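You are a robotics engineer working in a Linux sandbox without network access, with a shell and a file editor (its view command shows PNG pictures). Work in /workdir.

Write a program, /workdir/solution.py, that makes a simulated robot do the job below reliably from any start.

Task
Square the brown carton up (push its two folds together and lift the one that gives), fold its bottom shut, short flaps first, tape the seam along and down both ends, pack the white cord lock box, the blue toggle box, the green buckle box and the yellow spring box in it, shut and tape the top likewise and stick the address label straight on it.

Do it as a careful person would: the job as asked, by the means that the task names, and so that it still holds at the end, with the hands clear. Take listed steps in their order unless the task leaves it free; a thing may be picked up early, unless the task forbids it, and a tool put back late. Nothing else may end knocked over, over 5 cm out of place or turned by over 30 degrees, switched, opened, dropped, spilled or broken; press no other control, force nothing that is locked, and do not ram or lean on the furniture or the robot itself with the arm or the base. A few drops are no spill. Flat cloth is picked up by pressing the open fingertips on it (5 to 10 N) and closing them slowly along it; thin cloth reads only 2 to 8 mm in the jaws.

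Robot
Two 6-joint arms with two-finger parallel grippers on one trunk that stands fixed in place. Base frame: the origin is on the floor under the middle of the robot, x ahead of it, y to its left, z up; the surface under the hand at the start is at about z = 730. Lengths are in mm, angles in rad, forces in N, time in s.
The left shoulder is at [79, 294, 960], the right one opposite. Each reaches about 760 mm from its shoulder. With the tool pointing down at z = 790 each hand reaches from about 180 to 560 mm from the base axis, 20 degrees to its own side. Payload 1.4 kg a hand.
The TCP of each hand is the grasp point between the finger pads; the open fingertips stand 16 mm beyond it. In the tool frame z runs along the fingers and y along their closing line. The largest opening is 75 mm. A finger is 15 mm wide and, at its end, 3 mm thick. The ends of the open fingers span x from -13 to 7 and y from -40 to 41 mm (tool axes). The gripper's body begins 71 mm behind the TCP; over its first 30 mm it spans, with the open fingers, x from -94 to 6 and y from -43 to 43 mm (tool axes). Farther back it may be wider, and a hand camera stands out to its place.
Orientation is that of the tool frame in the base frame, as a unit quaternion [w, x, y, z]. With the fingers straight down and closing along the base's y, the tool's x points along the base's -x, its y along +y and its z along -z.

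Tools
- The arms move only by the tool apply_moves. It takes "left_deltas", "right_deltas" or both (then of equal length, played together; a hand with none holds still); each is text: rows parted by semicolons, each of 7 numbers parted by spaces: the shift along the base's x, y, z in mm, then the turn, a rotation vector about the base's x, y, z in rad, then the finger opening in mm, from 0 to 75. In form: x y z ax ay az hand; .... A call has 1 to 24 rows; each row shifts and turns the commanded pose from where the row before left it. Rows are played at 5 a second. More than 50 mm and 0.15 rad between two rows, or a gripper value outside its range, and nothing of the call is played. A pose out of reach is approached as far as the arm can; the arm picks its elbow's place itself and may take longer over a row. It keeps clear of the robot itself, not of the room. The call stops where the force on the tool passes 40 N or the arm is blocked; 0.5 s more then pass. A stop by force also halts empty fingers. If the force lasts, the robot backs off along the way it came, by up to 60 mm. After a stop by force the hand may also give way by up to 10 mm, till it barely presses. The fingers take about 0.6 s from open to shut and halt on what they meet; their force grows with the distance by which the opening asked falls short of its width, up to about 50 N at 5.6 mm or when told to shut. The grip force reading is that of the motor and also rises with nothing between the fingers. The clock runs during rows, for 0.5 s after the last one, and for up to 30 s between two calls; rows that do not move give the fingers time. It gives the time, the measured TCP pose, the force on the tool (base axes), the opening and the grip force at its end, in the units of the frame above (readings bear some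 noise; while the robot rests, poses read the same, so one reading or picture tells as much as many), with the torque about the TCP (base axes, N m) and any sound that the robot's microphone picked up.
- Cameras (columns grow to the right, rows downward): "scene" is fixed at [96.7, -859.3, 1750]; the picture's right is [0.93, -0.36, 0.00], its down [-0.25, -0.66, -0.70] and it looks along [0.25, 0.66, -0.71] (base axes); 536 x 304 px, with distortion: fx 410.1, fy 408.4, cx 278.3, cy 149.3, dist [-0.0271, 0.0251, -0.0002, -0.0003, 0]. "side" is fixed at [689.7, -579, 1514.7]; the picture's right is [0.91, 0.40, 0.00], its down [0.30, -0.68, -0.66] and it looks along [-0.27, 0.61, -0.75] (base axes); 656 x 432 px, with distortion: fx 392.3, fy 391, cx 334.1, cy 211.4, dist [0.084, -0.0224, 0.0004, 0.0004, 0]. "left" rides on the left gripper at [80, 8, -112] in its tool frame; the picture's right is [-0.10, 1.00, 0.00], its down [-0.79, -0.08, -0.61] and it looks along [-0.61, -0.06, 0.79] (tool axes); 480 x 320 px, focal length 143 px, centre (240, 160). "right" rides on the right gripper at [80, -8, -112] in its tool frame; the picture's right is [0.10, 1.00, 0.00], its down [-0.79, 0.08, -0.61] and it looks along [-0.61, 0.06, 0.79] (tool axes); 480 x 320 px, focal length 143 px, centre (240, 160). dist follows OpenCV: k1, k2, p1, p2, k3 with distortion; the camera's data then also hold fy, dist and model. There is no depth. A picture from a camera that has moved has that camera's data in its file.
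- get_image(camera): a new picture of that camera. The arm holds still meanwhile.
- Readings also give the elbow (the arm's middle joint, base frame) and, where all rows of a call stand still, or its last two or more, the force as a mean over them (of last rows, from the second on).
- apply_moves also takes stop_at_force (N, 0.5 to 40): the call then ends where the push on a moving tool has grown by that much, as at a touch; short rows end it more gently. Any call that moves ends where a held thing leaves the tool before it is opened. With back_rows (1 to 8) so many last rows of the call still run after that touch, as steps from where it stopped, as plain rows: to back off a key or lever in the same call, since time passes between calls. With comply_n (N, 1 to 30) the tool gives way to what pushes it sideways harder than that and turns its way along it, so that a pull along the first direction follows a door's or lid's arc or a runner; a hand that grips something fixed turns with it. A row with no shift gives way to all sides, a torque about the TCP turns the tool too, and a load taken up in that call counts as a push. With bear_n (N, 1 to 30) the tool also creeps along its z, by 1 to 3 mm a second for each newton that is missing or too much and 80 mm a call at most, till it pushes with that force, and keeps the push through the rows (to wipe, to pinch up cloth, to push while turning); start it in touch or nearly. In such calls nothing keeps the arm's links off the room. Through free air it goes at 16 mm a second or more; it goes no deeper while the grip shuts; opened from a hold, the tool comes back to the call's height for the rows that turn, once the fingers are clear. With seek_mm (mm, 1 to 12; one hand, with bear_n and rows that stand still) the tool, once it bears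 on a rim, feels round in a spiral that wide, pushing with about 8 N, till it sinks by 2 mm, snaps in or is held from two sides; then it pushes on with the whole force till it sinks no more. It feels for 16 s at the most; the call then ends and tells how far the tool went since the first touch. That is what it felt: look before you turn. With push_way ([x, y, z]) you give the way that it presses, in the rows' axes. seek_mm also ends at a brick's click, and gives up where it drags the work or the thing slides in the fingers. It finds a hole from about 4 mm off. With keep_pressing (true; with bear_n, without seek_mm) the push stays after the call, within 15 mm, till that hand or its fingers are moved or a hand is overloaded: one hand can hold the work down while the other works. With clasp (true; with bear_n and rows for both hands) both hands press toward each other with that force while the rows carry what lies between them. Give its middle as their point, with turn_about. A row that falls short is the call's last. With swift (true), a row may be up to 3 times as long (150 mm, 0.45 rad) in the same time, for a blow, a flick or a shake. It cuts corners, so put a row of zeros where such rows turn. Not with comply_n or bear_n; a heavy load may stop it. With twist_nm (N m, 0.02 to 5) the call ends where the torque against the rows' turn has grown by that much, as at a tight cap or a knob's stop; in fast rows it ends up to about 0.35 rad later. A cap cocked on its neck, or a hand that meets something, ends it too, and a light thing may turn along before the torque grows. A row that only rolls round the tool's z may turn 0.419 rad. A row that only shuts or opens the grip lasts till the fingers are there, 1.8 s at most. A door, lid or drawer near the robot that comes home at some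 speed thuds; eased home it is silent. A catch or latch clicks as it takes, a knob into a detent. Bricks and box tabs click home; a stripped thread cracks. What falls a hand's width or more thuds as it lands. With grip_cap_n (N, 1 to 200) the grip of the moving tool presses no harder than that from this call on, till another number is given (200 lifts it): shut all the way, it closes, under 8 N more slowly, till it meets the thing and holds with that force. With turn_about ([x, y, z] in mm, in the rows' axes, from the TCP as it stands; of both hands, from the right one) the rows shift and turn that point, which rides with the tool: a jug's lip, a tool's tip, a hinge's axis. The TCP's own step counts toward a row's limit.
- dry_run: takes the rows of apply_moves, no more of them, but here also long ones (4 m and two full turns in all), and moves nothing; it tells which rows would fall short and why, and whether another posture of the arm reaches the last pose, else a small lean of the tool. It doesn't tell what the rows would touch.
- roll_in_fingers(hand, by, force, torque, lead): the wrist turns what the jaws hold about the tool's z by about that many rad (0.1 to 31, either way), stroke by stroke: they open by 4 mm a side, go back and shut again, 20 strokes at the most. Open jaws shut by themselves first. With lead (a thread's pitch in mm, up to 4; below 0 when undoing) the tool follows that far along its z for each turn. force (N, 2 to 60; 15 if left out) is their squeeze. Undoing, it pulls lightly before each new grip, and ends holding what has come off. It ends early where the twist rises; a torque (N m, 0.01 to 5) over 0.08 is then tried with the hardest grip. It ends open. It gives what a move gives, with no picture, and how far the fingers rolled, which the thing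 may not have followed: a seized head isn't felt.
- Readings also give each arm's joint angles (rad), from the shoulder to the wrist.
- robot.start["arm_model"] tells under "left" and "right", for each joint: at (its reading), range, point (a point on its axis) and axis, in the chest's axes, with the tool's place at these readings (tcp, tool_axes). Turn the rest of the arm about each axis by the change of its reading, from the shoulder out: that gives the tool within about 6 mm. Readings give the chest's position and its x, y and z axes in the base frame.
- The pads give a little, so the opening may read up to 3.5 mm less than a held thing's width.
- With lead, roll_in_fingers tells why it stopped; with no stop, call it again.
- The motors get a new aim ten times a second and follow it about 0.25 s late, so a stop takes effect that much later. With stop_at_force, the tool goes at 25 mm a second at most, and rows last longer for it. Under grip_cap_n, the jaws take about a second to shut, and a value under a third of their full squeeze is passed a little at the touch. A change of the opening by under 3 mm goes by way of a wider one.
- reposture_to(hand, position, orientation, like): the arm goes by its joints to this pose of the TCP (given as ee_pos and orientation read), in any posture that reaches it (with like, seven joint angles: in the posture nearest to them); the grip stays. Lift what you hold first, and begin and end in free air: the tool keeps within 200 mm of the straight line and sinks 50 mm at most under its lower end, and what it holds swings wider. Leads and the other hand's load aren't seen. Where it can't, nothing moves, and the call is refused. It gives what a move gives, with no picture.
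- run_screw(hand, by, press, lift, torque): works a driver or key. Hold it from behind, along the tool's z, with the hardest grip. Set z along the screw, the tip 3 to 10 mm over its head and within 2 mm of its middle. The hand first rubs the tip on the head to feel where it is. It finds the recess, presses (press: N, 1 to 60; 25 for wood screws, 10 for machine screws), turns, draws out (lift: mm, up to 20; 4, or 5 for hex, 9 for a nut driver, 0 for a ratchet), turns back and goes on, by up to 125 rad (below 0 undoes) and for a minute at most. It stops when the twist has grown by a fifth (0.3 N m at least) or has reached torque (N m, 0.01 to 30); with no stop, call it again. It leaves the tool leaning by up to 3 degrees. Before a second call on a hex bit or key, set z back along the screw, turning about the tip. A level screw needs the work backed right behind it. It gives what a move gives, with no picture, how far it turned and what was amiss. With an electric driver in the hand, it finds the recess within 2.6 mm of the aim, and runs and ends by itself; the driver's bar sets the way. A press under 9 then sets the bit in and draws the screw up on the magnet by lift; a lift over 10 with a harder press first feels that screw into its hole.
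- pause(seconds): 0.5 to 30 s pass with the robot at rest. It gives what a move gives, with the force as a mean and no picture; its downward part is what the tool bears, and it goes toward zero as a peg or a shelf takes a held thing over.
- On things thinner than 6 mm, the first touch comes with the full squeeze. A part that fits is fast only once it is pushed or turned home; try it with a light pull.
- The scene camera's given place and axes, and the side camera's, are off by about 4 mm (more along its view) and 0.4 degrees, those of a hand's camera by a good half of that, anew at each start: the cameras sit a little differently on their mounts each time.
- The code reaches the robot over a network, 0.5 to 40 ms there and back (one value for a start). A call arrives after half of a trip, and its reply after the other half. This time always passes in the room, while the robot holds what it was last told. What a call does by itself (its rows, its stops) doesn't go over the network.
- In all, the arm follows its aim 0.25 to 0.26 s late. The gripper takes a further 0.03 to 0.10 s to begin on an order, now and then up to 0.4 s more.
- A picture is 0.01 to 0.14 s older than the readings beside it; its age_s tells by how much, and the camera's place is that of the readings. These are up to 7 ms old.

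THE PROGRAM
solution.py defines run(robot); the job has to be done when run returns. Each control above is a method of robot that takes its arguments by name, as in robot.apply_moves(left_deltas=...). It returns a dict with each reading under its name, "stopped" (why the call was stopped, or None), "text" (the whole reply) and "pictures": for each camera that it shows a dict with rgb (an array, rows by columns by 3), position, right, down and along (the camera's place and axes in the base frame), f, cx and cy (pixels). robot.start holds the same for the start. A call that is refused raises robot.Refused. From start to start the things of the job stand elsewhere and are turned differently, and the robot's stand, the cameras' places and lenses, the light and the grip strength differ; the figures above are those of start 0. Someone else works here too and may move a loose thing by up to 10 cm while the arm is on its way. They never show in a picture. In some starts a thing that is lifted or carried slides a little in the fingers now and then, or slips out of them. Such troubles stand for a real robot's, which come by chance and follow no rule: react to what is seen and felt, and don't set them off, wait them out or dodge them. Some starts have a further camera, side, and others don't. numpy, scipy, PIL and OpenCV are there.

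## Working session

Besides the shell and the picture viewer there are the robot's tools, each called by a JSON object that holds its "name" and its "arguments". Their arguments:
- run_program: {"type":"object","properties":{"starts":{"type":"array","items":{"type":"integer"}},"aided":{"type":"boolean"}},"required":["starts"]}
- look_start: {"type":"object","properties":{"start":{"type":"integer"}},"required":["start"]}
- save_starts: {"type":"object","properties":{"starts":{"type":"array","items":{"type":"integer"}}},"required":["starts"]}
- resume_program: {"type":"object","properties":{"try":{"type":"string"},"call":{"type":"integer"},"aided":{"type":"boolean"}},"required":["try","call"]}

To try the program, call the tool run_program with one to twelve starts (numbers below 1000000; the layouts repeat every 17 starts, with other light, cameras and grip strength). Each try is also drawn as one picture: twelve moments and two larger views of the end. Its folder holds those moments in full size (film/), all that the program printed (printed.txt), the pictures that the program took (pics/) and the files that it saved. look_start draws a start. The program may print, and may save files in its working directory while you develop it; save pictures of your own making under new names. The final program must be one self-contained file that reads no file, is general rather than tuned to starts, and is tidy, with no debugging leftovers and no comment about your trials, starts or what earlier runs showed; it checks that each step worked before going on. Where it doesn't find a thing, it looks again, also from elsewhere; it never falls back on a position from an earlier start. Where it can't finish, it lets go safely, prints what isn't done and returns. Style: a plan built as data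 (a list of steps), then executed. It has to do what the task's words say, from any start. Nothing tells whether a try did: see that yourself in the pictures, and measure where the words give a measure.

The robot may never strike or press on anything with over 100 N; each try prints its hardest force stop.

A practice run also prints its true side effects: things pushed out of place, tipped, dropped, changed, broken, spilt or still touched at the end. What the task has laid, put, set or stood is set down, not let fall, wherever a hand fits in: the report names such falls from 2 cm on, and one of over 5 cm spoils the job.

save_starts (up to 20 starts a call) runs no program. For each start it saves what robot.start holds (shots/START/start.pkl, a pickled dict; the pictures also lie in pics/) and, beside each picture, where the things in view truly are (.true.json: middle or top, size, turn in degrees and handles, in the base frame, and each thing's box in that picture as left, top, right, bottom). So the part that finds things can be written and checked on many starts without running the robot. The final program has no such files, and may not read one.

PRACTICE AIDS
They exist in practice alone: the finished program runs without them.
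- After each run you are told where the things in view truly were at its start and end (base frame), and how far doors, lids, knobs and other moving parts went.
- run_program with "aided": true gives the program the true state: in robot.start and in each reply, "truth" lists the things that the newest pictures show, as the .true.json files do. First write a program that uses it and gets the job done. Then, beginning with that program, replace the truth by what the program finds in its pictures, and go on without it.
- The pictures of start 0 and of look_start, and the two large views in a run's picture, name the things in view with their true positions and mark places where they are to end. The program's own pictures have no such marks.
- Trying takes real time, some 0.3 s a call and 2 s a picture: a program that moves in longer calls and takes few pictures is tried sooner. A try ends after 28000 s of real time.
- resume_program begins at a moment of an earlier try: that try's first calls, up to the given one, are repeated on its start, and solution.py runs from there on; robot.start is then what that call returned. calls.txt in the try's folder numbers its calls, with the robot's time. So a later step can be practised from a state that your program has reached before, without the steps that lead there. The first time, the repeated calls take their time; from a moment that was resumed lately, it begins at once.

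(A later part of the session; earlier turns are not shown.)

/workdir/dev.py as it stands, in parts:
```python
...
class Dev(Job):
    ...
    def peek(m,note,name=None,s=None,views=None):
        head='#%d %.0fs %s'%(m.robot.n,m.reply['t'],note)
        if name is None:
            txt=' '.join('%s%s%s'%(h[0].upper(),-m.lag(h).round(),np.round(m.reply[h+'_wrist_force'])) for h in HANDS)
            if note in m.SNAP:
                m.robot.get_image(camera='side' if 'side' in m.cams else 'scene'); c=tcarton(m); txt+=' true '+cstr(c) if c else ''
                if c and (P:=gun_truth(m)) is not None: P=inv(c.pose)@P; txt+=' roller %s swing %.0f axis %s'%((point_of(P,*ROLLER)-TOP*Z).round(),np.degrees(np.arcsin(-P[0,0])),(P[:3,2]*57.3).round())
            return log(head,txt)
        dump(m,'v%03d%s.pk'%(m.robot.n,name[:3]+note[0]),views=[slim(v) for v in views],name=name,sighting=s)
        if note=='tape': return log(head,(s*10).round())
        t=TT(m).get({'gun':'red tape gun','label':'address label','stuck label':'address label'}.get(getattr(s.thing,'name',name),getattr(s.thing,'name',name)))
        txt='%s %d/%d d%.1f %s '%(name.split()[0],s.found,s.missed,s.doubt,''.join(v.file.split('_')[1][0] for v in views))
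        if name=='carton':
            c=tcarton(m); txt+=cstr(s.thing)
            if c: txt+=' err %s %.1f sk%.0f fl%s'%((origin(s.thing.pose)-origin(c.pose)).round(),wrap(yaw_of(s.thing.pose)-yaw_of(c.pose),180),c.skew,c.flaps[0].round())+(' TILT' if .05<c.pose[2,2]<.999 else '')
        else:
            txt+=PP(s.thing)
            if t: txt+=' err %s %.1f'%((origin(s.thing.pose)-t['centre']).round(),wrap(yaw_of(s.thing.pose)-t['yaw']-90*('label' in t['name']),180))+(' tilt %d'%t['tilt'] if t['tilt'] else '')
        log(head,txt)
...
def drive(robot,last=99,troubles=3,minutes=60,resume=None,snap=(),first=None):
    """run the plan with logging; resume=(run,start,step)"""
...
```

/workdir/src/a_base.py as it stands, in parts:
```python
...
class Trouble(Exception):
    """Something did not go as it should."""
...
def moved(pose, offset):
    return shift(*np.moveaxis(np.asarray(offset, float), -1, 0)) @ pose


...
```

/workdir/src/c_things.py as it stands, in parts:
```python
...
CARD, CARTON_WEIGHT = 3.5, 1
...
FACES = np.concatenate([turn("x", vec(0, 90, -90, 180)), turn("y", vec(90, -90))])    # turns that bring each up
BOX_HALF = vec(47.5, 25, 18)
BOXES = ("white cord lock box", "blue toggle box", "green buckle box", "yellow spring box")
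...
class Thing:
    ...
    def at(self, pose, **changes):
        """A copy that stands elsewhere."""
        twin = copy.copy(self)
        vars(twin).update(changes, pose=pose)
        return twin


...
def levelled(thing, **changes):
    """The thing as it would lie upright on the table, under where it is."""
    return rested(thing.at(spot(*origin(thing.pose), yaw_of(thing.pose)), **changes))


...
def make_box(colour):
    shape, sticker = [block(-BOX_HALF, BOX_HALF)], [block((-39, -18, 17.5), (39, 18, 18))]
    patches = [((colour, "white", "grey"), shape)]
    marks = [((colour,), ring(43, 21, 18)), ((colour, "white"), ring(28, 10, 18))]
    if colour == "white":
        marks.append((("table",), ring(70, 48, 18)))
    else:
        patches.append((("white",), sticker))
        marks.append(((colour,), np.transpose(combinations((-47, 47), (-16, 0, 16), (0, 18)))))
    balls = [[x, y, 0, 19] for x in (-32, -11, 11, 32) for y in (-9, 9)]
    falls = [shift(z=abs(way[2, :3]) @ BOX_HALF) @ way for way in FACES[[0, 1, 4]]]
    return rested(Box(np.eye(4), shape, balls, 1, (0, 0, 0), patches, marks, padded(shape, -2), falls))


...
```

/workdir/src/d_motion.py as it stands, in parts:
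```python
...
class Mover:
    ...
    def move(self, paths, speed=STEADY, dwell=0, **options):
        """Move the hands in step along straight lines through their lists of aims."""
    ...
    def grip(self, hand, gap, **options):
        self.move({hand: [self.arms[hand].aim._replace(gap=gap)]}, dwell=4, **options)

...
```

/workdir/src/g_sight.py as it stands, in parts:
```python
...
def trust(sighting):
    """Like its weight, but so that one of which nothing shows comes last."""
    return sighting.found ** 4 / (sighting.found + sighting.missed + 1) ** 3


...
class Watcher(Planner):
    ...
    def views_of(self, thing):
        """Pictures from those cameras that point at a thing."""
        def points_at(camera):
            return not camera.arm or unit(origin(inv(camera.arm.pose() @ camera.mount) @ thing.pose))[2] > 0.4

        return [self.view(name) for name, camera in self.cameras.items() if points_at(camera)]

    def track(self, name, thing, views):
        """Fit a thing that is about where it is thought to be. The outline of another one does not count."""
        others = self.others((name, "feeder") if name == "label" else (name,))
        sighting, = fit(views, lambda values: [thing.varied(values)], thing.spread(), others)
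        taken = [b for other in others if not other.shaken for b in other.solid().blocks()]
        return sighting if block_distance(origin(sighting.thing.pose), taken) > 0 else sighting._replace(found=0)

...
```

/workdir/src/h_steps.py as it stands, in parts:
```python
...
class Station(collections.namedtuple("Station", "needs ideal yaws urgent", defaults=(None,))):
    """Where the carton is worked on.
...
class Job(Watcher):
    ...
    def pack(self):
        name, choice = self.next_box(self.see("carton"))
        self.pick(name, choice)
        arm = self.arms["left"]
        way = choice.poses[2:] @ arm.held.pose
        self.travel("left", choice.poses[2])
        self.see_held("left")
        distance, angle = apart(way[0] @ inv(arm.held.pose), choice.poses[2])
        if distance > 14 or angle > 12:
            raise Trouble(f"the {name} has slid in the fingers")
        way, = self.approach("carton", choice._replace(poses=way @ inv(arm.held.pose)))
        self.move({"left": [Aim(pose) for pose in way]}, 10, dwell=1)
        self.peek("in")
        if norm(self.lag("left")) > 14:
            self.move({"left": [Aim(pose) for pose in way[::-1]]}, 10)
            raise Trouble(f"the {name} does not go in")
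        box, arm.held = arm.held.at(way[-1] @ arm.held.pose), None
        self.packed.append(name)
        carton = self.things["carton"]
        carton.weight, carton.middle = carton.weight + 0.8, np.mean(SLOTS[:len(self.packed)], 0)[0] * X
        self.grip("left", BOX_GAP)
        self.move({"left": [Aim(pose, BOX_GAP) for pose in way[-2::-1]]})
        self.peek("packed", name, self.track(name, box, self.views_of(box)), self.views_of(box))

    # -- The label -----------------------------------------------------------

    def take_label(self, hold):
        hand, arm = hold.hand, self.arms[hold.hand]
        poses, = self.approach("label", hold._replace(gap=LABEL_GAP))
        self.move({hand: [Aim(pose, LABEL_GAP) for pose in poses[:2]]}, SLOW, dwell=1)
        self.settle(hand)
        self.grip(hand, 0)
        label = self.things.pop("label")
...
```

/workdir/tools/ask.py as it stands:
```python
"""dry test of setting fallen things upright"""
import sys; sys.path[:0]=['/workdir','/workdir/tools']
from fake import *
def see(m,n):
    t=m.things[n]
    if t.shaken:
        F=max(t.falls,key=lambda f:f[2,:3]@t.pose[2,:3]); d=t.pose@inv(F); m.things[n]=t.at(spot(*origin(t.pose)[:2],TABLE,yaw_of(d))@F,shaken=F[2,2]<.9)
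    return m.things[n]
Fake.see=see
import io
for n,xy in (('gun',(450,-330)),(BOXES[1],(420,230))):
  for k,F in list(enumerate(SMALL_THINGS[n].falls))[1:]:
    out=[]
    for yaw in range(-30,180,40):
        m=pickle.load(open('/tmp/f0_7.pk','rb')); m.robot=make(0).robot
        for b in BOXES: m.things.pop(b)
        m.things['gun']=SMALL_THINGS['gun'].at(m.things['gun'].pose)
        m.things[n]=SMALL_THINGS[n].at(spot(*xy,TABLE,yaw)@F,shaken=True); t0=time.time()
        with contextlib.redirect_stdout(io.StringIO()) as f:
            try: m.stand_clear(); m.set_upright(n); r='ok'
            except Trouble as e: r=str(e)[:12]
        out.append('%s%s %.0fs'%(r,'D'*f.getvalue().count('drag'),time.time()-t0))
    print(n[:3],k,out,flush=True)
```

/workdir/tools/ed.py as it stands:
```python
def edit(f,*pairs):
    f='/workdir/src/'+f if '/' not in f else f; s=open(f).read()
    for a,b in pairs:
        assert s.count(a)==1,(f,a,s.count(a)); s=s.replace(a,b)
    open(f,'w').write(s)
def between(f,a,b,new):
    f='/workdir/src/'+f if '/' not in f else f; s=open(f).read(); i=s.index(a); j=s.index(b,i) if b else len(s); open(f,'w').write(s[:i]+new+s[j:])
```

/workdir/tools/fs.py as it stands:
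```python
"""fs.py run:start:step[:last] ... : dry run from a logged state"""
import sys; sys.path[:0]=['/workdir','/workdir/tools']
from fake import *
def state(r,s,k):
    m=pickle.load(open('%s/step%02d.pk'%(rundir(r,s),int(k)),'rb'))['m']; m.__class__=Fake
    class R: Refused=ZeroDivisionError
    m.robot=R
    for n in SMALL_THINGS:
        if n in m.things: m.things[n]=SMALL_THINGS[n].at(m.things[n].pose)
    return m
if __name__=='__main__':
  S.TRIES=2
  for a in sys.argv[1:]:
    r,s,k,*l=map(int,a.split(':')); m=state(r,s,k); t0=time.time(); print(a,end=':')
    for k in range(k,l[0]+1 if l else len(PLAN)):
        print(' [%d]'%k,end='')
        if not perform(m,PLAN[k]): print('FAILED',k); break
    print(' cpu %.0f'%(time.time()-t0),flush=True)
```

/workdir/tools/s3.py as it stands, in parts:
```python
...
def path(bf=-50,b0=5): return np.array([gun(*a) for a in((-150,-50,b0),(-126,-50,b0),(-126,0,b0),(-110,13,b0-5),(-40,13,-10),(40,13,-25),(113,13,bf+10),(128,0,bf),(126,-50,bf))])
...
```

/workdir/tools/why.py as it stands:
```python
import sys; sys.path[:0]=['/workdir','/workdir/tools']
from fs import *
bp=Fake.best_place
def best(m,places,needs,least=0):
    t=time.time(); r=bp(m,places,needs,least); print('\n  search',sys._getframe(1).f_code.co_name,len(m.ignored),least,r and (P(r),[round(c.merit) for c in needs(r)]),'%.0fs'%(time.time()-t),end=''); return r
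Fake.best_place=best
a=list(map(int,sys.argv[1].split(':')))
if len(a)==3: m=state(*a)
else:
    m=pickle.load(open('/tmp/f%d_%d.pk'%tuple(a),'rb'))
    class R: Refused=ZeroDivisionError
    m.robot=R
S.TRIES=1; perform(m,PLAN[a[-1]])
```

```bash
cd /workdir && grep -h -E " (packed|in) " runs/079_start*/log.txt | cut -c1-110 | awk 'NR%1==0' | paste - - | sed 's/ R\[.*\t/ /' | cut -d' ' -f3- | head -30; OMP_NUM_THREADS=1 timeout 500 python tools/ask.py
```

```text
!! 55 stopped in row 10 (left hand): the held thing left the tool; the commanded pose is now the measured on	#55 TROUBLE open the flat carton: the arm stopped (stopped in row 10 (left hand): the held thing left the tool
!! 181 stopped in row 2 (right hand): the arm was blocked (hand on something outside); the commanded pose is	#181 TROUBLE fold the far bottom flap: the arm stopped (stopped in row 2 (right hand): the arm was blocked (ha
!! 265 stopped in row 5 (right hand): the arm was blocked; the commanded pose is now the measured one	#265 TROUBLE tape the bottom from one end: the arm stopped (stopped in row 5 (right hand): the arm was blocked
!! 267 stopped in row 3 (right hand): the arm was blocked; the commanded pose is now the measured one	  !! 268 stopped in row 7 (right hand): the arm was blocked; the commanded pose is now the measured one
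!! 295 stopped in row 24 (right hand): the arm was blocked; the commanded pose is now the measured one	#295 TROUBLE tape the bottom from one end: the arm stopped (stopped in row 24 (right hand): the arm was blocke
!! 298 stopped in row 7 (right hand): the arm was blocked; the commanded pose is now the measured one	  !! 327 stopped in row 4 (right hand): the arm was blocked; the commanded pose is now the measured one
tape the bottom from one end: the arm stopped (stopped in row 4 (right hand): the arm was blocked	  !! 329 stopped in row 2 (right hand): the arm was blocked; the commanded pose is now the measured one
!! 405 stopped in row 13 (right hand): the arm was blocked; the commanded pose is now the measured one	#405 TROUBLE tape the bottom from one end: the arm stopped (stopped in row 13 (right hand): the arm was blocke
!! 407 stopped in row 2 (right hand): the arm was blocked; the commanded pose is now the measured one	  !! 408 stopped in row 7 (right hand): the arm was blocked; the commanded pose is now the measured one
!! 484 stopped in row 11 (left hand): the held thing left the tool; the commanded pose is now the measured o	#484 TROUBLE pack box 1 of 4: the arm stopped (stopped in row 11 (left hand): the held thing left the tool; th
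in L[-2. -0.  2.][-2.  1.  1.] #544 995s packed white 9/0 d5.2 lrs 459,49/6 err [ 3. -3.  9.] -2.5 tilt 2
in L[-4. -0.  2.][-1. -2. -0.] #576 1035s packed blue 35/8 d2.7 lrs 451,108/11 err [-1. -2. 14.] -2.4
!! 634 stopped in row 18 (left hand): the held thing left the tool; the commanded pose is now the measured o	#634 TROUBLE pack box 3 of 4: the arm stopped (stopped in row 18 (left hand): the held thing left the tool; th
in L[-1.  0. -2.][-2.  2. -1.] #904 1514s packed green 13/1 d6.0 lrs 462,-43/-1 err [-2. -0.  9.] -8.5
in L[ 1. -1.  3.][-0.  0. -0.] #458 801s packed white 15/1 d2.6 lrs 410,7/8 err [ 0. -4.  7.] -0.9 tilt 3
in L[-3. -1.  1.][-1.  0.  1.] #649 1074s packed blue 39/8 d2.3 lrs 393,64/29 err [-3. -6. 14.] -1.7
in L[-0. -0.  1.][ 0. -0. -1.] #679 1111s packed green 35/9 d2.3 lrs 432,4/28 err [-2. -6.  9.] -1.5
in L[-1. -1.  1.][ 0. -1. -0.] #713 1152s packed yellow 18/19 d3.9 lrs 400,53/36 err [ 0. -9.  7.] 6.2
!! 429 stopped in row 6 (left hand): the held thing left the tool; the commanded pose is now the measured on	#429 TROUBLE pack box 1 of 4: the arm stopped (stopped in row 6 (left hand): the held thing left the tool; the
in L[-1. -1.  1.][-0.  1.  0.] #533 952s packed blue 40/2 d2.0 lrs 425,-2/5 err [-3. -4.  5.] -0.3 tilt 5
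in L[ 0. -2.  1.][-0.  0. -0.] #454 823s packed white 16/0 d2.6 lrs 414,2/7 err [-1. -2.  4.] -0.1 tilt 6
in L[-1. -2.  1.][-0. -0.  1.] #506 894s packed blue 39/2 d1.8 lrs 396,68/6 err [-6.  1. 14.] -0.5 tilt 1
in L[-0.  0.  2.][-0. -0. -0.] #569 974s packed green 43/1 d1.9 lrs 405,-5/9 err [-2. -3.  5.] -0.4 tilt 4
in L[-0. -1.  1.][-0. -0. -0.] #598 1010s packed yellow 27/0 d2.6 lrs 391,56/7 err [-5.  1.  7.] 0.3 tilt 1
!! 920 stopped in row 8 (right hand): the held thing left the tool; the commanded pose is now the measured o	#920 TROUBLE tape the top from the other end: the arm stopped (stopped in row 8 (right hand): the held thing l
in L[-1. -4.  2.][-1.  0.  0.] #440 773s packed white 10/0 d4.8 lrs 408,-41/8 err [0. 1. 5.] -3.2 tilt 6
in L[-1. -3.  3.][ 1. -0. -1.] #470 814s packed blue 28/7 d3.8 lrs 390,25/12 err [-8. -0. 14.] 0.1 tilt 1
!! 483 stopped in row 1 (left hand): the held thing left the tool; the commanded pose is now the measured on	#483 TROUBLE pack box 3 of 4: the arm stopped (stopped in row 1 (left hand): the held thing left the tool; the
in L[-2. -1.  1.][ 0. -1. -0.] #575 974s packed yellow 34/6 d2.7 lrs 409,-48/13 err [ 0. -3.  5.] 2.2 tilt 4
in L[-1. -1.  3.][-0. -0.  0.] #642 1064s packed green 32/15 d2.9 lrs 383,9/19 err [-2. -3.  7.] 8.1
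gun 1 ['ok 1s', 'okD 1s', 'ok 1s', 'ok 1s', 'ok 1s', 'okDD 2s']
gun 2 ['ok 1s', 'okD 2s', 'ok 1s', 'ok 2s', 'okDD 4s', 'okDD 3s']
gun 3 ['ok 1s', 'ok 1s', 'ok 1s', 'ok 1s', 'ok 1s', 'ok 1s']
gun 4 ['ok 3s', 'okD 4s', 'okD 3s', 'okDD 2s', 'okDD 3s', 'okDD 6s']
blu 1 ['ok 1s', 'ok 1s', 'ok 1s', 'ok 1s', 'no place for 2s', 'okD 2s']
blu 2 ['no place for 3s', 'ok 1s', 'ok 0s', 'ok 0s', 'ok 1s', 'ok 1s']
```

```bash
cd /workdir && python - <<'E'
import sys; sys.path[:0]=['tools']
from ed import *
between('h_steps.py','        box, arm.held = arm.held.at(way[-1] @ arm.held.pose), None','    # -- The label','''        box, arm.held = arm.held.at(moved(way[-1] @ arm.held.pose, -8 * Z), shaken=True), None
        self.grip("left", BOX_GAP)
        self.packed.append(name)
        self.move({"left": [Aim(pose, BOX_GAP) for pose in way[-2::-1]]})
        sighting = self.track(name, box, self.views_of(box))
        self.peek("packed", name, sighting, self.views_of(box))
        if sighting.missed > 3 * sighting.found + 20:
            self.things[self.packed.pop()] = levelled(box)
            raise Trouble(f"the {name} is not to be seen in the carton")
        carton = self.things["carton"]
        carton.weight = CARTON_WEIGHT + BOX_WEIGHT * len(self.packed)
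        carton.middle = np.mean(SLOTS[:len(self.packed)], 0)[0] * X

''')
edit('c_things.py',('BOX_HALF = vec(47.5, 25, 18)','BOX_HALF, BOX_WEIGHT = vec(47.5, 25, 18), 0.8'),('shape, balls, 1, (0, 0, 0)','shape, balls, BOX_WEIGHT, (0, 0, 0)'))
edit('/workdir/dev.py',("'label':'address label',","'label':'address label',"),("        if note=='tape':","        if note=='tape':"))
E
cat > solution.py <<'E'
import sys; sys.path.insert(0,'/workdir')
from dev import *
def run(robot):
    drive(robot,troubles=9,minutes=62,snap=('failed',))
E
T=100 tools/all.sh 3 | cut -c1-60,200-; rm -rf src_080; cp -r src src_080; df -h /workdir | tail -1
```

```text
LAYOUT 3: [0] drag-car>420,-135/90 >400,35/100 [5] gun>390,-0,-435/35 >440,-45/-44 {22: 12s} >430,60/89 [25] cpu 40 sim 998
/dev/vda        252G  6.0G   76G   8% /
```

{"name": "run_program", "arguments": {"starts": [17,18,20,22,24,25,26,29,30,31], "aided": true}}

```text
start 17: the program ran to its end; ended at 2048 s after 1195 calls; force stops 0; side effects: none; picture: runs/080_start17/film.png
truly, at the start (base frame, mm): brown carton middle [360.0, -31.0, 732.0], turned -71.0 degrees; white cord lock box middle [332.0, 212.0, 748.0], turned 29.0 degrees; brown carton inside top [322.0, -44.0, 808.0], turned -71.0 degrees; blue toggle box middle [457.0, 361.0, 748.0], turned 37.0 degrees; green buckle box middle [471.0, 257.0, 748.0], turned 160.0 degrees; yellow spring box middle [592.0, 223.0, 748.0], turned 68.0 degrees; address label middle [638.0, -318.0, 805.0], turned -106.0 degrees; brown carton front bottom flap middle [280.0, -58.0, 732.0], turned to 0.0 degrees (shut 90.0, open 0.0); brown carton left bottom flap middle [273.0, -24.0, 738.0], turned to 0.0 degrees (shut 90.0, open 0.0); brown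 carton left wall middle [348.0, 2.0, 738.0], turned to 2.0 degrees (shut 90.0, open 0.0); brown carton back bottom flap middle [329.0, -200.0, 741.0], turned to 0.0 degrees (shut 90.0, open 0.0); brown carton back wall middle [409.0, -172.0, 741.0], turned to 178.0 degrees (shut 90.0, open 0.0); brown carton front top flap middle [439.0, -3.0, 732.0], turned to 0.0 degrees (shut 90.0, open 0.0); brown carton left top flap middle [424.0, 29.0, 738.0], turned to 0.0 degrees (shut 90.0, open 0.0); brown carton right bottom flap middle [344.0, -232.0, 734.0], turned to -0.0 degrees (shut 90.0, open 0.0); brown carton back top flap middle [488.0, -145.0, 741.0], turned to 0.0 degrees (shut 90.0, open 0.0)
truly, at the end (base frame, mm): brown carton middle [511.0, 26.0, 777.0], turned -113.0 degrees; white cord lock box middle [467.0, 99.0, 755.0], turned 157.0 degrees; brown carton inside top [440.0, 56.0, 738.0], turned -113.0 degrees; blue toggle box middle [448.0, 37.0, 753.0], turned 158.0 degrees; green buckle box middle [471.0, 108.0, 791.0], turned -23.0 degrees; yellow spring box middle [440.0, 57.0, 788.0], turned 157.0 degrees; address label middle [409.0, 76.0, 826.0], turned -23.0 degrees; red tape gun middle [414.0, -347.0, 759.0], turned -6.0 degrees; brown carton left top flap middle [468.0, 122.0, 819.0], turned to 89.9 degrees (shut 90.0, open 0.0); brown carton back top flap middle [403.0, 67.0, 823.0], turned to 90.2 degrees (shut 90.0, open 0.0); brown carton back wall middle [367.0, 82.0, 777.0], turned to 91.6 degrees (shut 90.0, open 0.0); brown carton left wall middle [482.0, 157.0, 777.0], turned to 88.4 degrees (shut 90.0, open 0.0); brown carton right wall middle [396.0, -49.0, 777.0], turned to 88.4 degrees (shut 90.0, open 0.0); brown carton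 left bottom flap middle [468.0, 122.0, 735.0], turned to 89.7 degrees (shut 90.0, open 0.0); brown carton front top flap middle [475.0, 41.0, 823.0], turned to 90.1 degrees (shut 90.0, open 0.0); brown carton right top flap middle [410.0, -14.0, 813.0], turned to 99.3 degrees (shut 90.0, open 0.0)
truly, parts that move: brown carton front bottom flap turns from 90 (shut) to 0 (open) degrees: 0 at the start, 0 to 90.6 on the way, 90 at the end; brown carton left bottom flap turns from 90 (shut) to 0 (open) degrees: 0 at the start, 0 to 163.6 on the way, 89.7 at the end; brown carton left wall turns from 90 (shut) to 0 (open) degrees: 2 at the start, 2 to 135 on the way, 88.4 at the end; brown carton back bottom flap turns from 90 (shut) to 0 (open) degrees: 0 at the start, 0 to 90.6 on the way, 90 at the end; brown carton back wall turns from 90 (shut) to 0 (open) degrees: 178 at the start, 45 to 178 on the way, 91.6 at the end; brown carton front top flap turns from 90 (shut) to 0 (open) degrees: 0 at the start, -1.8 to 90.3 on the way, 90.1 at the end; brown carton left top flap turns from 90 (shut) to 0 (open) degrees: 0 at the start, 0 to 97.1 on the way, 89.9 at the end; brown carton right bottom flap turns from 90 (shut) to 0 (open) degrees: -0 at the start, -0 to 163.7 on the way, 89.7 at the end
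END step 28 done #1195 sim 2048 real 3421 cpu 176 pics 377

start 18: the program ran to its end; ended at 1819 s after 1030 calls; force stops 0; side effects: none; picture: runs/080_start18/film.png
truly, at the start (base frame, mm): white cord lock box middle [693.0, 300.0, 748.0], turned -23.0 degrees; brown carton inside top [458.0, 123.0, 808.0], turned -90.0 degrees; blue toggle box middle [652.0, 437.0, 748.0], turned -132.0 degrees; green buckle box middle [469.0, 429.0, 748.0], turned -12.0 degrees; yellow spring box middle [538.0, 504.0, 748.0], turned -176.0 degrees; address label middle [693.0, -257.0, 805.0], turned -90.0 degrees; brown carton back bottom flap middle [414.0, -27.0, 741.0], turned to 0.0 degrees (shut 90.0, open 0.0); brown carton left bottom flap middle [418.0, 158.0, 738.0], turned to 0.0 degrees (shut 90.0, open 0.0); brown carton right bottom flap middle [418.0, -62.0, 734.0], turned to -0.0 degrees (shut 90.0, open 0.0); brown carton front bottom flap middle [414.0, 123.0, 732.0], turned to 0.0 degrees (shut 90.0, open 0.0); brown carton back wall middle [498.0, -27.0, 741.0], turned to 178.0 degrees (shut 90.0, open 0.0); brown carton left wall middle [498.0, 158.0, 738.0], turned to 2.0 degrees (shut 90.0, open 0.0); brown carton right wall middle [498.0, -62.0, 734.0], turned to 2.0 degrees (shut 90.0, open 0.0); brown carton left top flap middle [578.0, 158.0, 738.0], turned to 0.0 degrees (shut 90.0, open 0.0); brown carton back top flap middle [582.0, -27.0, 741.0], turned to 0.0 degrees (shut 90.0, open 0.0); brown carton front top flap middle [582.0, 123.0, 732.0], turned to 0.0 degrees (shut 90.0, open 0.0)
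truly, at the end (base frame, mm): brown carton middle [394.0, -15.0, 777.0], turned 121.0 degrees; white cord lock box middle [452.0, 34.0, 751.0], turned 32.0 degrees; brown carton inside top [460.0, 25.0, 738.0], turned 121.0 degrees; blue toggle box middle [493.0, -29.0, 791.0], turned -151.0 degrees; green buckle box middle [488.0, -19.0, 755.0], turned 30.0 degrees; yellow spring box middle [458.0, 24.0, 787.0], turned -150.0 degrees; address label middle [693.0, -257.0, 805.0], turned -90.0 degrees; brown carton left top flap middle [497.0, -37.0, 819.0], turned to 89.9 degrees (shut 90.0, open 0.0); brown carton left wall middle [517.0, -70.0, 777.0], turned to 88.7 degrees (shut 90.0, open 0.0); brown carton front top flap middle [427.0, 5.0, 823.0], turned to 90.2 degrees (shut 90.0, open 0.0); brown carton back top flap middle [491.0, 47.0, 823.0], turned to 90.2 degrees (shut 90.0, open 0.0); brown carton left bottom flap middle [497.0, -37.0, 735.0], turned to 89.7 degrees (shut 90.0, open 0.0); brown carton back wall middle [524.0, 67.0, 777.0], turned to 91.3 degrees (shut 90.0, open 0.0); red tape gun middle [411.0, -294.0, 759.0], turned 70.0 degrees; brown carton front bottom flap middle [427.0, 5.0, 732.0], turned to 90.0 degrees (shut 90.0, open 0.0); brown carton right top flap middle [421.0, 90.0, 814.0], turned to 98.4 degrees (shut 90.0, open 0.0)
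truly, parts that move: brown carton back bottom flap turns from 90 (shut) to 0 (open) degrees: 0 at the start, 0 to 90.6 on the way, 90 at the end; brown carton left bottom flap turns from 90 (shut) to 0 (open) degrees: 0 at the start, 0 to 163.6 on the way, 89.7 at the end; brown carton right bottom flap turns from 90 (shut) to 0 (open) degrees: -0 at the start, -0 to 164.2 on the way, 96.2 at the end; brown carton front bottom flap turns from 90 (shut) to 0 (open) degrees: 0 at the start, 0 to 90.6 on the way, 90 at the end; brown carton back wall turns from 90 (shut) to 0 (open) degrees: 178 at the start, 45 to 178 on the way, 91.3 at the end; brown carton left wall turns from 90 (shut) to 0 (open) degrees: 2 at the start, 2 to 135 on the way, 88.7 at the end; brown carton right wall turns from 90 (shut) to 0 (open) degrees: 2 at the start, 2 to 135 on the way, 88.7 at the end; brown carton left top flap turns from 90 (shut) to 0 (open) degrees: 0 at the start, 0 to 96.7 on the way, 89.9 at the end
END step 21 troubles #1030 sim 1819 real 3136 cpu 222 pics 320

start 20: the program ran to its end; ended at 1693 s after 944 calls; force stops 0; side effects: none; picture: runs/080_start20/film.png
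truly, at the start (base frame, mm): white cord lock box middle [338.0, 340.0, 748.0], turned 19.0 degrees; brown carton inside top [427.0, 41.0, 808.0], turned -99.0 degrees; blue toggle box middle [306.0, 223.0, 748.0], turned -28.0 degrees; green buckle box middle [527.0, 240.0, 748.0], turned 88.0 degrees; yellow spring box middle [605.0, 399.0, 748.0], turned 111.0 degrees; address label middle [632.0, -307.0, 805.0], turned -54.0 degrees; brown carton left bottom flap middle [392.0, 82.0, 738.0], turned to 0.0 degrees (shut 90.0, open 0.0); brown carton back bottom flap middle [359.0, -100.0, 741.0], turned to 0.0 degrees (shut 90.0, open 0.0); brown carton front bottom flap middle [383.0, 48.0, 732.0], turned to 0.0 degrees (shut 90.0, open 0.0); brown carton left wall middle [471.0, 69.0, 738.0], turned to 2.0 degrees (shut 90.0, open 0.0); brown carton back wall middle [441.0, -113.0, 741.0], turned to 178.0 degrees (shut 90.0, open 0.0); brown carton left top flap middle [550.0, 57.0, 738.0], turned to 0.0 degrees (shut 90.0, open 0.0); brown carton front top flap middle [548.0, 21.0, 732.0], turned to 0.0 degrees (shut 90.0, open 0.0); brown carton back top flap middle [524.0, -127.0, 741.0], turned to 0.0 degrees (shut 90.0, open 0.0); carton leaflet middle [732.0, 84.0, 863.0], turned -105.0 degrees
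truly, at the end (base frame, mm): brown carton middle [518.0, 55.0, 777.0], turned -90.0 degrees; white cord lock box middle [452.0, 113.0, 755.0], turned -180.0 degrees; blue toggle box middle [454.0, 46.0, 751.0], turned 179.0 degrees; green buckle box middle [441.0, 124.0, 791.0], turned 180.0 degrees; yellow spring box middle [453.0, 55.0, 787.0], turned -180.0 degrees; address label middle [406.0, 60.0, 825.0], turned 0.0 degrees; red tape gun middle [402.0, -430.0, 759.0], turned -11.0 degrees; brown carton left top flap middle [441.0, 130.0, 819.0], turned to 90.0 degrees (shut 90.0, open 0.0); brown carton back top flap middle [403.0, 58.0, 823.0], turned to 90.3 degrees (shut 90.0, open 0.0); brown carton back wall middle [365.0, 58.0, 777.0], turned to 89.1 degrees (shut 90.0, open 0.0); brown carton left bottom flap middle [441.0, 130.0, 735.0], turned to 89.7 degrees (shut 90.0, open 0.0); brown carton front top flap middle [480.0, 55.0, 823.0], turned to 90.2 degrees (shut 90.0, open 0.0); brown carton right wall middle [441.0, -55.0, 777.0], turned to 90.9 degrees (shut 90.0, open 0.0); brown carton right top flap middle [442.0, -17.0, 813.0], turned to 99.6 degrees (shut 90.0, open 0.0); brown carton back bottom flap middle [403.0, 58.0, 732.0], turned to 90.0 degrees (shut 90.0, open 0.0); brown carton front bottom flap middle [480.0, 55.0, 732.0], turned to 90.0 degrees (shut 90.0, open 0.0)
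truly, parts that move: brown carton left bottom flap turns from 90 (shut) to 0 (open) degrees: 0 at the start, 0 to 164.1 on the way, 89.7 at the end; brown carton back bottom flap turns from 90 (shut) to 0 (open) degrees: 0 at the start, 0 to 90.8 on the way, 90 at the end; brown carton front bottom flap turns from 90 (shut) to 0 (open) degrees: 0 at the start, 0 to 90.8 on the way, 90 at the end; brown carton left wall turns from 90 (shut) to 0 (open) degrees: 2 at the start, 2 to 135 on the way, 90.9 at the end; brown carton back wall turns from 90 (shut) to 0 (open) degrees: 178 at the start, 45 to 178 on the way, 89.1 at the end; brown carton left top flap turns from 90 (shut) to 0 (open) degrees: 0 at the start, 0 to 97.7 on the way, 90 at the end; brown carton front top flap turns from 90 (shut) to 0 (open) degrees: 0 at the start, -0.8 to 90.3 on the way, 90.2 at the end; brown carton back top flap turns from 90 (shut) to 0 (open) degrees: 0 at the start, -0.6 to 90.7 on the way, 90.3 at the end
END step 28 done #944 sim 1693 real 2811 cpu 170 pics 301

start 22: the program ran to its end; ended at 1931 s after 1145 calls; force stops 0; side effects: none; picture: runs/080_start22/film.png
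truly, at the start (base frame, mm): brown carton middle [464.0, -10.0, 732.0], turned -48.0 degrees; white cord lock box middle [430.0, 217.0, 748.0], turned -160.0 degrees; brown carton inside top [435.0, -37.0, 808.0], turned -48.0 degrees; blue toggle box middle [477.0, 323.0, 748.0], turned -153.0 degrees; green buckle box middle [626.0, 172.0, 748.0], turned 34.0 degrees; yellow spring box middle [599.0, 427.0, 748.0], turned 106.0 degrees; address label middle [790.0, -240.0, 805.0], turned -116.0 degrees; brown carton left bottom flap middle [381.0, -38.0, 738.0], turned to 0.0 degrees (shut 90.0, open 0.0); brown carton front bottom flap middle [402.0, -66.0, 732.0], turned to 0.0 degrees (shut 90.0, open 0.0); brown carton left wall middle [441.0, 16.0, 738.0], turned to 2.0 degrees (shut 90.0, open 0.0); brown carton back bottom flap middle [502.0, -178.0, 741.0], turned to 0.0 degrees (shut 90.0, open 0.0); brown carton left top flap middle [500.0, 69.0, 738.0], turned to 0.0 degrees (shut 90.0, open 0.0); brown carton front top flap middle [527.0, 46.0, 732.0], turned to 0.0 degrees (shut 90.0, open 0.0); brown carton back wall middle [564.0, -122.0, 741.0], turned to 178.0 degrees (shut 90.0, open 0.0); brown carton back top flap middle [627.0, -66.0, 741.0], turned to 0.0 degrees (shut 90.0, open 0.0); red tape gun middle [528.0, -370.0, 759.0], turned -7.0 degrees
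truly, at the end (base frame, mm): brown carton middle [507.0, 31.0, 777.0], turned -110.0 degrees; white cord lock box middle [455.0, 106.0, 755.0], turned -20.0 degrees; blue toggle box middle [447.0, 43.0, 751.0], turned -19.0 degrees; green buckle box middle [457.0, 118.0, 791.0], turned 160.0 degrees; yellow spring box middle [439.0, 56.0, 787.0], turned -21.0 degrees; address label middle [403.0, 62.0, 826.0], turned -22.0 degrees; brown carton left top flap middle [460.0, 124.0, 819.0], turned to 89.9 degrees (shut 90.0, open 0.0); brown carton back top flap middle [397.0, 67.0, 823.0], turned to 90.3 degrees (shut 90.0, open 0.0); brown carton left wall middle [471.0, 161.0, 777.0], turned to 88.4 degrees (shut 90.0, open 0.0); brown carton back wall middle [361.0, 80.0, 777.0], turned to 91.6 degrees (shut 90.0, open 0.0); brown carton right wall middle [396.0, -50.0, 777.0], turned to 88.4 degrees (shut 90.0, open 0.0); red tape gun middle [527.0, -368.0, 759.0], turned -8.0 degrees; brown carton left bottom flap middle [460.0, 124.0, 735.0], turned to 89.7 degrees (shut 90.0, open 0.0); brown carton front top flap middle [471.0, 44.0, 823.0], turned to 90.1 degrees (shut 90.0, open 0.0); brown carton back bottom flap middle [397.0, 67.0, 732.0], turned to 90.0 degrees (shut 90.0, open 0.0); brown carton right top flap middle [408.0, -14.0, 813.0], turned to 99.5 degrees (shut 90.0, open 0.0)
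truly, parts that move: brown carton left bottom flap turns from 90 (shut) to 0 (open) degrees: 0 at the start, 0 to 162.9 on the way, 89.7 at the end; brown carton front bottom flap turns from 90 (shut) to 0 (open) degrees: 0 at the start, -1.5 to 90.6 on the way, 90 at the end; brown carton left wall turns from 90 (shut) to 0 (open) degrees: 2 at the start, 2 to 135 on the way, 88.4 at the end; brown carton back bottom flap turns from 90 (shut) to 0 (open) degrees: 0 at the start, -1.5 to 90.5 on the way, 90 at the end; brown carton left top flap turns from 90 (shut) to 0 (open) degrees: 0 at the start, 0 to 97.6 on the way, 89.9 at the end; brown carton front top flap turns from 90 (shut) to 0 (open) degrees: 0 at the start, -0.6 to 90.3 on the way, 90.1 at the end; brown carton back wall turns from 90 (shut) to 0 (open) degrees: 178 at the start, 45 to 178 on the way, 91.6 at the end; brown carton back top flap turns from 90 (shut) to 0 (open) degrees: 0 at the start, -3.8 to 90.6 on the way, 90.3 at the end
END step 28 done #1145 sim 1931 real 3176 cpu 146 pics 369

start 24: the program ran to its end; ended at 1748 s after 1023 calls; force stops 0; side effects: none; picture: runs/080_start24/film.png
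truly, at the start (base frame, mm): white cord lock box middle [598.0, 183.0, 748.0], turned 31.0 degrees; brown carton inside top [365.0, 108.0, 808.0], turned -89.0 degrees; blue toggle box middle [323.0, 342.0, 748.0], turned -47.0 degrees; green buckle box middle [601.0, 33.0, 748.0], turned 62.0 degrees; yellow spring box middle [455.0, 328.0, 748.0], turned -171.0 degrees; address label middle [607.0, -334.0, 805.0], turned -54.0 degrees; brown carton back bottom flap middle [324.0, -43.0, 741.0], turned to 0.0 degrees (shut 90.0, open 0.0); brown carton left bottom flap middle [324.0, 142.0, 738.0], turned to 0.0 degrees (shut 90.0, open 0.0); brown carton left wall middle [404.0, 144.0, 738.0], turned to 2.0 degrees (shut 90.0, open 0.0); brown carton back wall middle [408.0, -41.0, 741.0], turned to 178.0 degrees (shut 90.0, open 0.0); brown carton front bottom flap middle [321.0, 107.0, 732.0], turned to 0.0 degrees (shut 90.0, open 0.0); brown carton left top flap middle [483.0, 146.0, 738.0], turned to 0.0 degrees (shut 90.0, open 0.0); brown carton back top flap middle [492.0, -39.0, 741.0], turned to 0.0 degrees (shut 90.0, open 0.0); brown carton front top flap middle [488.0, 111.0, 732.0], turned to 0.0 degrees (shut 90.0, open 0.0)
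truly, at the end (base frame, mm): brown carton middle [494.0, -20.0, 777.0], turned -52.0 degrees; white cord lock box middle [411.0, -18.0, 755.0], turned -142.0 degrees; brown carton inside top [433.0, -66.0, 738.0], turned -52.0 degrees; blue toggle box middle [453.0, -67.0, 751.0], turned -141.0 degrees; green buckle box middle [439.0, -64.0, 787.0], turned -144.0 degrees; address label middle [442.0, -128.0, 826.0], turned 33.0 degrees; red tape gun middle [375.0, -390.0, 759.0], turned 72.0 degrees; brown carton back top flap middle [404.0, -93.0, 823.0], turned to 90.2 degrees (shut 90.0, open 0.0); brown carton right top flap middle [478.0, -127.0, 813.0], turned to 99.6 degrees (shut 90.0, open 0.0); brown carton back wall middle [374.0, -116.0, 777.0], turned to 91.5 degrees (shut 90.0, open 0.0); brown carton right wall middle [502.0, -157.0, 777.0], turned to 88.5 degrees (shut 90.0, open 0.0); brown carton left wall middle [366.0, 21.0, 777.0], turned to 88.5 degrees (shut 90.0, open 0.0); brown carton left top flap middle [390.0, -9.0, 819.0], turned to 89.9 degrees (shut 90.0, open 0.0); label feeder middle [628.0, -319.0, 767.0], turned -54.0 degrees; brown carton front top flap middle [463.0, -43.0, 823.0], turned to 90.1 degrees (shut 90.0, open 0.0); brown carton back bottom flap middle [404.0, -93.0, 732.0], turned to 90.0 degrees (shut 90.0, open 0.0)
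truly, parts that move: brown carton back bottom flap turns from 90 (shut) to 0 (open) degrees: 0 at the start, -1.5 to 90.6 on the way, 90 at the end; brown carton left bottom flap turns from 90 (shut) to 0 (open) degrees: 0 at the start, 0 to 162.2 on the way, 89.7 at the end; brown carton left wall turns from 90 (shut) to 0 (open) degrees: 2 at the start, 2 to 135 on the way, 88.5 at the end; brown carton back wall turns from 90 (shut) to 0 (open) degrees: 178 at the start, 45 to 178 on the way, 91.5 at the end; brown carton front bottom flap turns from 90 (shut) to 0 (open) degrees: 0 at the start, -1.5 to 90.8 on the way, 90 at the end; brown carton left top flap turns from 90 (shut) to 0 (open) degrees: 0 at the start, 0 to 97.2 on the way, 89.9 at the end; brown carton back top flap turns from 90 (shut) to 0 (open) degrees: 0 at the start, -0.3 to 90.6 on the way, 90.2 at the end; brown carton front top flap turns from 90 (shut) to 0 (open) degrees: 0 at the start, -0.6 to 90.3 on the way, 90.1 at the end
/workdir/lib0.py:142: RuntimeWarning: Mean of empty slice.
  R=Rot.align_vectors(np.vstack([Y-Y.mean(0)]+VY),np.vstack([X-X.mean(0)]+VX))[0].as_matrix()
  ret = ret.dtype.type(ret / rcount)
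END step 24 failed #1023 sim 1748 real 2898 cpu 162 pics 333

start 25: the program ran to its end; ended at 1657 s after 891 calls; force stops 0; side effects: none; picture: runs/080_start25/film.png
truly, at the start (base frame, mm): white cord lock box middle [350.0, 257.0, 748.0], turned 120.0 degrees; brown carton inside top [322.0, 34.0, 808.0], turned -82.0 degrees; blue toggle box middle [375.0, 363.0, 748.0], turned 6.0 degrees; green buckle box middle [483.0, 292.0, 748.0], turned -109.0 degrees; yellow spring box middle [568.0, 93.0, 748.0], turned 106.0 degrees; address label middle [534.0, -266.0, 805.0], turned -110.0 degrees; brown carton back bottom flap middle [300.0, -121.0, 741.0], turned to 0.0 degrees (shut 90.0, open 0.0); brown carton front bottom flap middle [279.0, 27.0, 732.0], turned to 0.0 degrees (shut 90.0, open 0.0); brown carton left bottom flap middle [277.0, 63.0, 738.0], turned to 0.0 degrees (shut 90.0, open 0.0); brown carton right bottom flap middle [309.0, -155.0, 734.0], turned to -0.0 degrees (shut 90.0, open 0.0); brown carton back wall middle [383.0, -109.0, 741.0], turned to 178.0 degrees (shut 90.0, open 0.0); brown carton left wall middle [357.0, 74.0, 738.0], turned to 2.0 degrees (shut 90.0, open 0.0); brown carton right wall middle [388.0, -144.0, 734.0], turned to 2.0 degrees (shut 90.0, open 0.0); brown carton left top flap middle [436.0, 85.0, 738.0], turned to 0.0 degrees (shut 90.0, open 0.0); brown carton back top flap middle [466.0, -97.0, 741.0], turned to 0.0 degrees (shut 90.0, open 0.0); brown carton front top flap middle [445.0, 51.0, 732.0], turned to 0.0 degrees (shut 90.0, open 0.0)
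truly, at the end (base frame, mm): brown carton middle [505.0, 58.0, 777.0], turned -88.0 degrees; white cord lock box middle [429.0, 108.0, 755.0], turned 3.0 degrees; brown carton inside top [429.0, 55.0, 738.0], turned -88.0 degrees; blue toggle box middle [444.0, 45.0, 751.0], turned -179.0 degrees; green buckle box middle [427.0, 117.0, 791.0], turned -178.0 degrees; yellow spring box middle [442.0, 54.0, 787.0], turned 1.0 degrees; address label middle [394.0, 57.0, 825.0], turned -180.0 degrees; brown carton left top flap middle [425.0, 130.0, 819.0], turned to 89.9 degrees (shut 90.0, open 0.0); brown carton left wall middle [424.0, 168.0, 777.0], turned to 91.3 degrees (shut 90.0, open 0.0); brown carton back top flap middle [390.0, 57.0, 823.0], turned to 90.2 degrees (shut 90.0, open 0.0); red tape gun middle [476.0, -427.0, 759.0], turned 1.0 degrees; brown carton back wall middle [352.0, 55.0, 777.0], turned to 88.7 degrees (shut 90.0, open 0.0); brown carton left bottom flap middle [425.0, 130.0, 735.0], turned to 89.7 degrees (shut 90.0, open 0.0); label feeder middle [559.0, -274.0, 767.0], turned -110.0 degrees; brown carton front top flap middle [467.0, 56.0, 823.0], turned to 90.1 degrees (shut 90.0, open 0.0); brown carton right wall middle [433.0, -55.0, 777.0], turned to 91.3 degrees (shut 90.0, open 0.0)
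truly, parts that move: brown carton back bottom flap turns from 90 (shut) to 0 (open) degrees: 0 at the start, -1.5 to 90.6 on the way, 90 at the end; brown carton front bottom flap turns from 90 (shut) to 0 (open) degrees: 0 at the start, -1.5 to 90.7 on the way, 90 at the end; brown carton left bottom flap turns from 90 (shut) to 0 (open) degrees: 0 at the start, 0 to 158.9 on the way, 89.7 at the end; brown carton right bottom flap turns from 90 (shut) to 0 (open) degrees: -0 at the start, -0 to 164 on the way, 96 at the end; brown carton back wall turns from 90 (shut) to 0 (open) degrees: 178 at the start, 45 to 178 on the way, 88.7 at the end; brown carton left wall turns from 90 (shut) to 0 (open) degrees: 2 at the start, 2 to 135 on the way, 91.3 at the end; brown carton right wall turns from 90 (shut) to 0 (open) degrees: 2 at the start, 2 to 135 on the way, 91.3 at the end; brown carton left top flap turns from 90 (shut) to 0 (open) degrees: 0 at the start, 0 to 97.1 on the way, 89.9 at the end
END step 28 done #891 sim 1658 real 2876 cpu 210 pics 280

start 26: the program ran to its end; ended at 1721 s after 864 calls; force stops 0; side effects: none; picture: runs/080_start26/film.png
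truly, at the start (base frame, mm): white cord lock box middle [373.0, 212.0, 748.0], turned -74.0 degrees; brown carton inside top [414.0, 15.0, 808.0], turned -106.0 degrees; blue toggle box middle [292.0, 322.0, 748.0], turned 14.0 degrees; green buckle box middle [547.0, 243.0, 748.0], turned 58.0 degrees; yellow spring box middle [434.0, 345.0, 748.0], turned -71.0 degrees; address label middle [685.0, -301.0, 805.0], turned -91.0 degrees; brown carton back bottom flap middle [329.0, -116.0, 741.0], turned to 0.0 degrees (shut 90.0, open 0.0); brown carton right bottom flap middle [322.0, -151.0, 734.0], turned to -0.0 degrees (shut 90.0, open 0.0); brown carton back wall middle [409.0, -140.0, 741.0], turned to 178.0 degrees (shut 90.0, open 0.0); brown carton front bottom flap middle [371.0, 27.0, 732.0], turned to 0.0 degrees (shut 90.0, open 0.0); brown carton right wall middle [399.0, -174.0, 734.0], turned to 2.0 degrees (shut 90.0, open 0.0); brown carton left bottom flap middle [385.0, 60.0, 738.0], turned to 0.0 degrees (shut 90.0, open 0.0); brown carton left wall middle [461.0, 37.0, 738.0], turned to 2.0 degrees (shut 90.0, open 0.0); brown carton back top flap middle [489.0, -164.0, 741.0], turned to 0.0 degrees (shut 90.0, open 0.0); brown carton right top flap middle [476.0, -197.0, 734.0], turned to -0.0 degrees (shut 90.0, open 0.0); brown carton front top flap middle [532.0, -20.0, 732.0], turned to 0.0 degrees (shut 90.0, open 0.0)
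truly, at the end (base frame, mm): brown carton middle [480.0, 14.0, 777.0], turned -91.0 degrees; brown carton inside top [403.0, 15.0, 738.0], turned -91.0 degrees; blue toggle box middle [417.0, 2.0, 752.0], turned -179.0 degrees; yellow spring box middle [414.0, 11.0, 788.0], turned -1.0 degrees; address label middle [685.0, -301.0, 805.0], turned -91.0 degrees; red tape gun middle [362.0, -436.0, 759.0], turned 34.0 degrees; brown carton left wall middle [405.0, 125.0, 777.0], turned to 88.5 degrees (shut 90.0, open 0.0); brown carton left top flap middle [405.0, 87.0, 819.0], turned to 89.9 degrees (shut 90.0, open 0.0); brown carton back top flap middle [364.0, 12.0, 823.0], turned to 90.2 degrees (shut 90.0, open 0.0); brown carton back wall middle [326.0, 13.0, 778.0], turned to 91.5 degrees (shut 90.0, open 0.0); brown carton left bottom flap middle [405.0, 87.0, 736.0], turned to 89.7 degrees (shut 90.0, open 0.0); brown carton right wall middle [401.0, -99.0, 777.0], turned to 88.5 degrees (shut 90.0, open 0.0); brown carton right top flap middle [401.0, -61.0, 813.0], turned to 99.6 degrees (shut 90.0, open 0.0); brown carton front top flap middle [442.0, 15.0, 823.0], turned to 90.2 degrees (shut 90.0, open 0.0); brown carton back bottom flap middle [364.0, 12.0, 732.0], turned to 89.9 degrees (shut 90.0, open 0.0); brown carton right bottom flap middle [401.0, -61.0, 740.0], turned to 96.1 degrees (shut 90.0, open 0.0)
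truly, parts that move: brown carton back bottom flap turns from 90 (shut) to 0 (open) degrees: 0 at the start, 0 to 90.9 on the way, 89.9 at the end; brown carton right bottom flap turns from 90 (shut) to 0 (open) degrees: -0 at the start, -0 to 163.6 on the way, 96.1 at the end; brown carton back wall turns from 90 (shut) to 0 (open) degrees: 178 at the start, 45 to 178 on the way, 91.5 at the end; brown carton front bottom flap turns from 90 (shut) to 0 (open) degrees: 0 at the start, 0 to 90.7 on the way, 89.9 at the end; brown carton right wall turns from 90 (shut) to 0 (open) degrees: 2 at the start, 2 to 135 on the way, 88.5 at the end; brown carton left bottom flap turns from 90 (shut) to 0 (open) degrees: 0 at the start, 0 to 163.8 on the way, 89.7 at the end; brown carton left wall turns from 90 (shut) to 0 (open) degrees: 2 at the start, 2 to 135 on the way, 88.5 at the end; brown carton back top flap turns from 90 (shut) to 0 (open) degrees: 0 at the start, -0.1 to 90.6 on the way, 90.2 at the end
END step 24 failed #864 sim 1721 real 3066 cpu 440 pics 276

start 29: the program ran to its end; ended at 1679 s after 923 calls; force stops 0; side effects: none; picture: runs/080_start29/film.png
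truly, at the start (base frame, mm): brown carton middle [313.0, 14.0, 732.0], turned -78.0 degrees; white cord lock box middle [428.0, 255.0, 748.0], turned 20.0 degrees; brown carton inside top [274.0, 6.0, 808.0], turned -78.0 degrees; blue toggle box middle [240.0, 374.0, 748.0], turned -153.0 degrees; green buckle box middle [542.0, 69.0, 748.0], turned -104.0 degrees; yellow spring box middle [406.0, 441.0, 748.0], turned -133.0 degrees; address label middle [543.0, -307.0, 805.0], turned -90.0 degrees; brown carton front bottom flap middle [231.0, -3.0, 732.0], turned to 0.0 degrees (shut 90.0, open 0.0); brown carton left bottom flap middle [227.0, 32.0, 738.0], turned to 0.0 degrees (shut 90.0, open 0.0); brown carton back bottom flap middle [261.0, -149.0, 741.0], turned to 0.0 degrees (shut 90.0, open 0.0); brown carton left wall middle [305.0, 49.0, 738.0], turned to 2.0 degrees (shut 90.0, open 0.0); brown carton back wall middle [343.0, -132.0, 741.0], turned to 178.0 degrees (shut 90.0, open 0.0); brown carton right bottom flap middle [272.0, -183.0, 734.0], turned to -0.0 degrees (shut 90.0, open 0.0); brown carton right wall middle [350.0, -167.0, 734.0], turned to 2.0 degrees (shut 90.0, open 0.0); brown carton front top flap middle [395.0, 31.0, 732.0], turned to 0.0 degrees (shut 90.0, open 0.0); brown carton left top flap middle [384.0, 65.0, 738.0], turned to 0.0 degrees (shut 90.0, open 0.0)
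truly, at the end (base frame, mm): brown carton middle [510.0, 35.0, 777.0], turned -110.0 degrees; white cord lock box middle [466.0, 103.0, 755.0], turned 161.0 degrees; brown carton inside top [438.0, 61.0, 738.0], turned -110.0 degrees; blue toggle box middle [439.0, 45.0, 753.0], turned -20.0 degrees; green buckle box middle [462.0, 112.0, 791.0], turned -23.0 degrees; address label middle [404.0, 66.0, 826.0], turned -20.0 degrees; red tape gun middle [379.0, -456.0, 759.0], turned 0.0 degrees; brown carton left top flap middle [463.0, 128.0, 819.0], turned to 89.8 degrees (shut 90.0, open 0.0); brown carton back top flap middle [400.0, 70.0, 823.0], turned to 90.2 degrees (shut 90.0, open 0.0); brown carton left wall middle [475.0, 164.0, 777.0], turned to 88.4 degrees (shut 90.0, open 0.0); brown carton back wall middle [365.0, 83.0, 777.0], turned to 91.6 degrees (shut 90.0, open 0.0); brown carton left bottom flap middle [463.0, 128.0, 735.0], turned to 89.7 degrees (shut 90.0, open 0.0); label feeder middle [569.0, -307.0, 767.0], turned -90.0 degrees; brown carton right wall middle [399.0, -46.0, 777.0], turned to 88.4 degrees (shut 90.0, open 0.0); brown carton front top flap middle [474.0, 48.0, 823.0], turned to 90.1 degrees (shut 90.0, open 0.0); brown carton back bottom flap middle [400.0, 70.0, 732.0], turned to 90.0 degrees (shut 90.0, open 0.0)
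truly, parts that move: brown carton front bottom flap turns from 90 (shut) to 0 (open) degrees: 0 at the start, -1.5 to 90.7 on the way, 90 at the end; brown carton left bottom flap turns from 90 (shut) to 0 (open) degrees: 0 at the start, 0 to 163.7 on the way, 89.7 at the end; brown carton back bottom flap turns from 90 (shut) to 0 (open) degrees: 0 at the start, -1.4 to 90.6 on the way, 90 at the end; brown carton left wall turns from 90 (shut) to 0 (open) degrees: 2 at the start, 2 to 135 on the way, 88.4 at the end; brown carton back wall turns from 90 (shut) to 0 (open) degrees: 178 at the start, 45 to 178 on the way, 91.6 at the end; brown carton right bottom flap turns from 90 (shut) to 0 (open) degrees: -0 at the start, -0 to 163.6 on the way, 89.7 at the end; brown carton right wall turns from 90 (shut) to 0 (open) degrees: 2 at the start, 2 to 135 on the way, 88.4 at the end; brown carton front top flap turns from 90 (shut) to 0 (open) degrees: 0 at the start, -1.2 to 90.3 on the way, 90.1 at the end
END step 28 done #923 sim 1678 real 3082 cpu 459 pics 292

start 30: the program ran to its end; ended at 1648 s after 957 calls; force stops 0; side effects: none; picture: runs/080_start30/film.png
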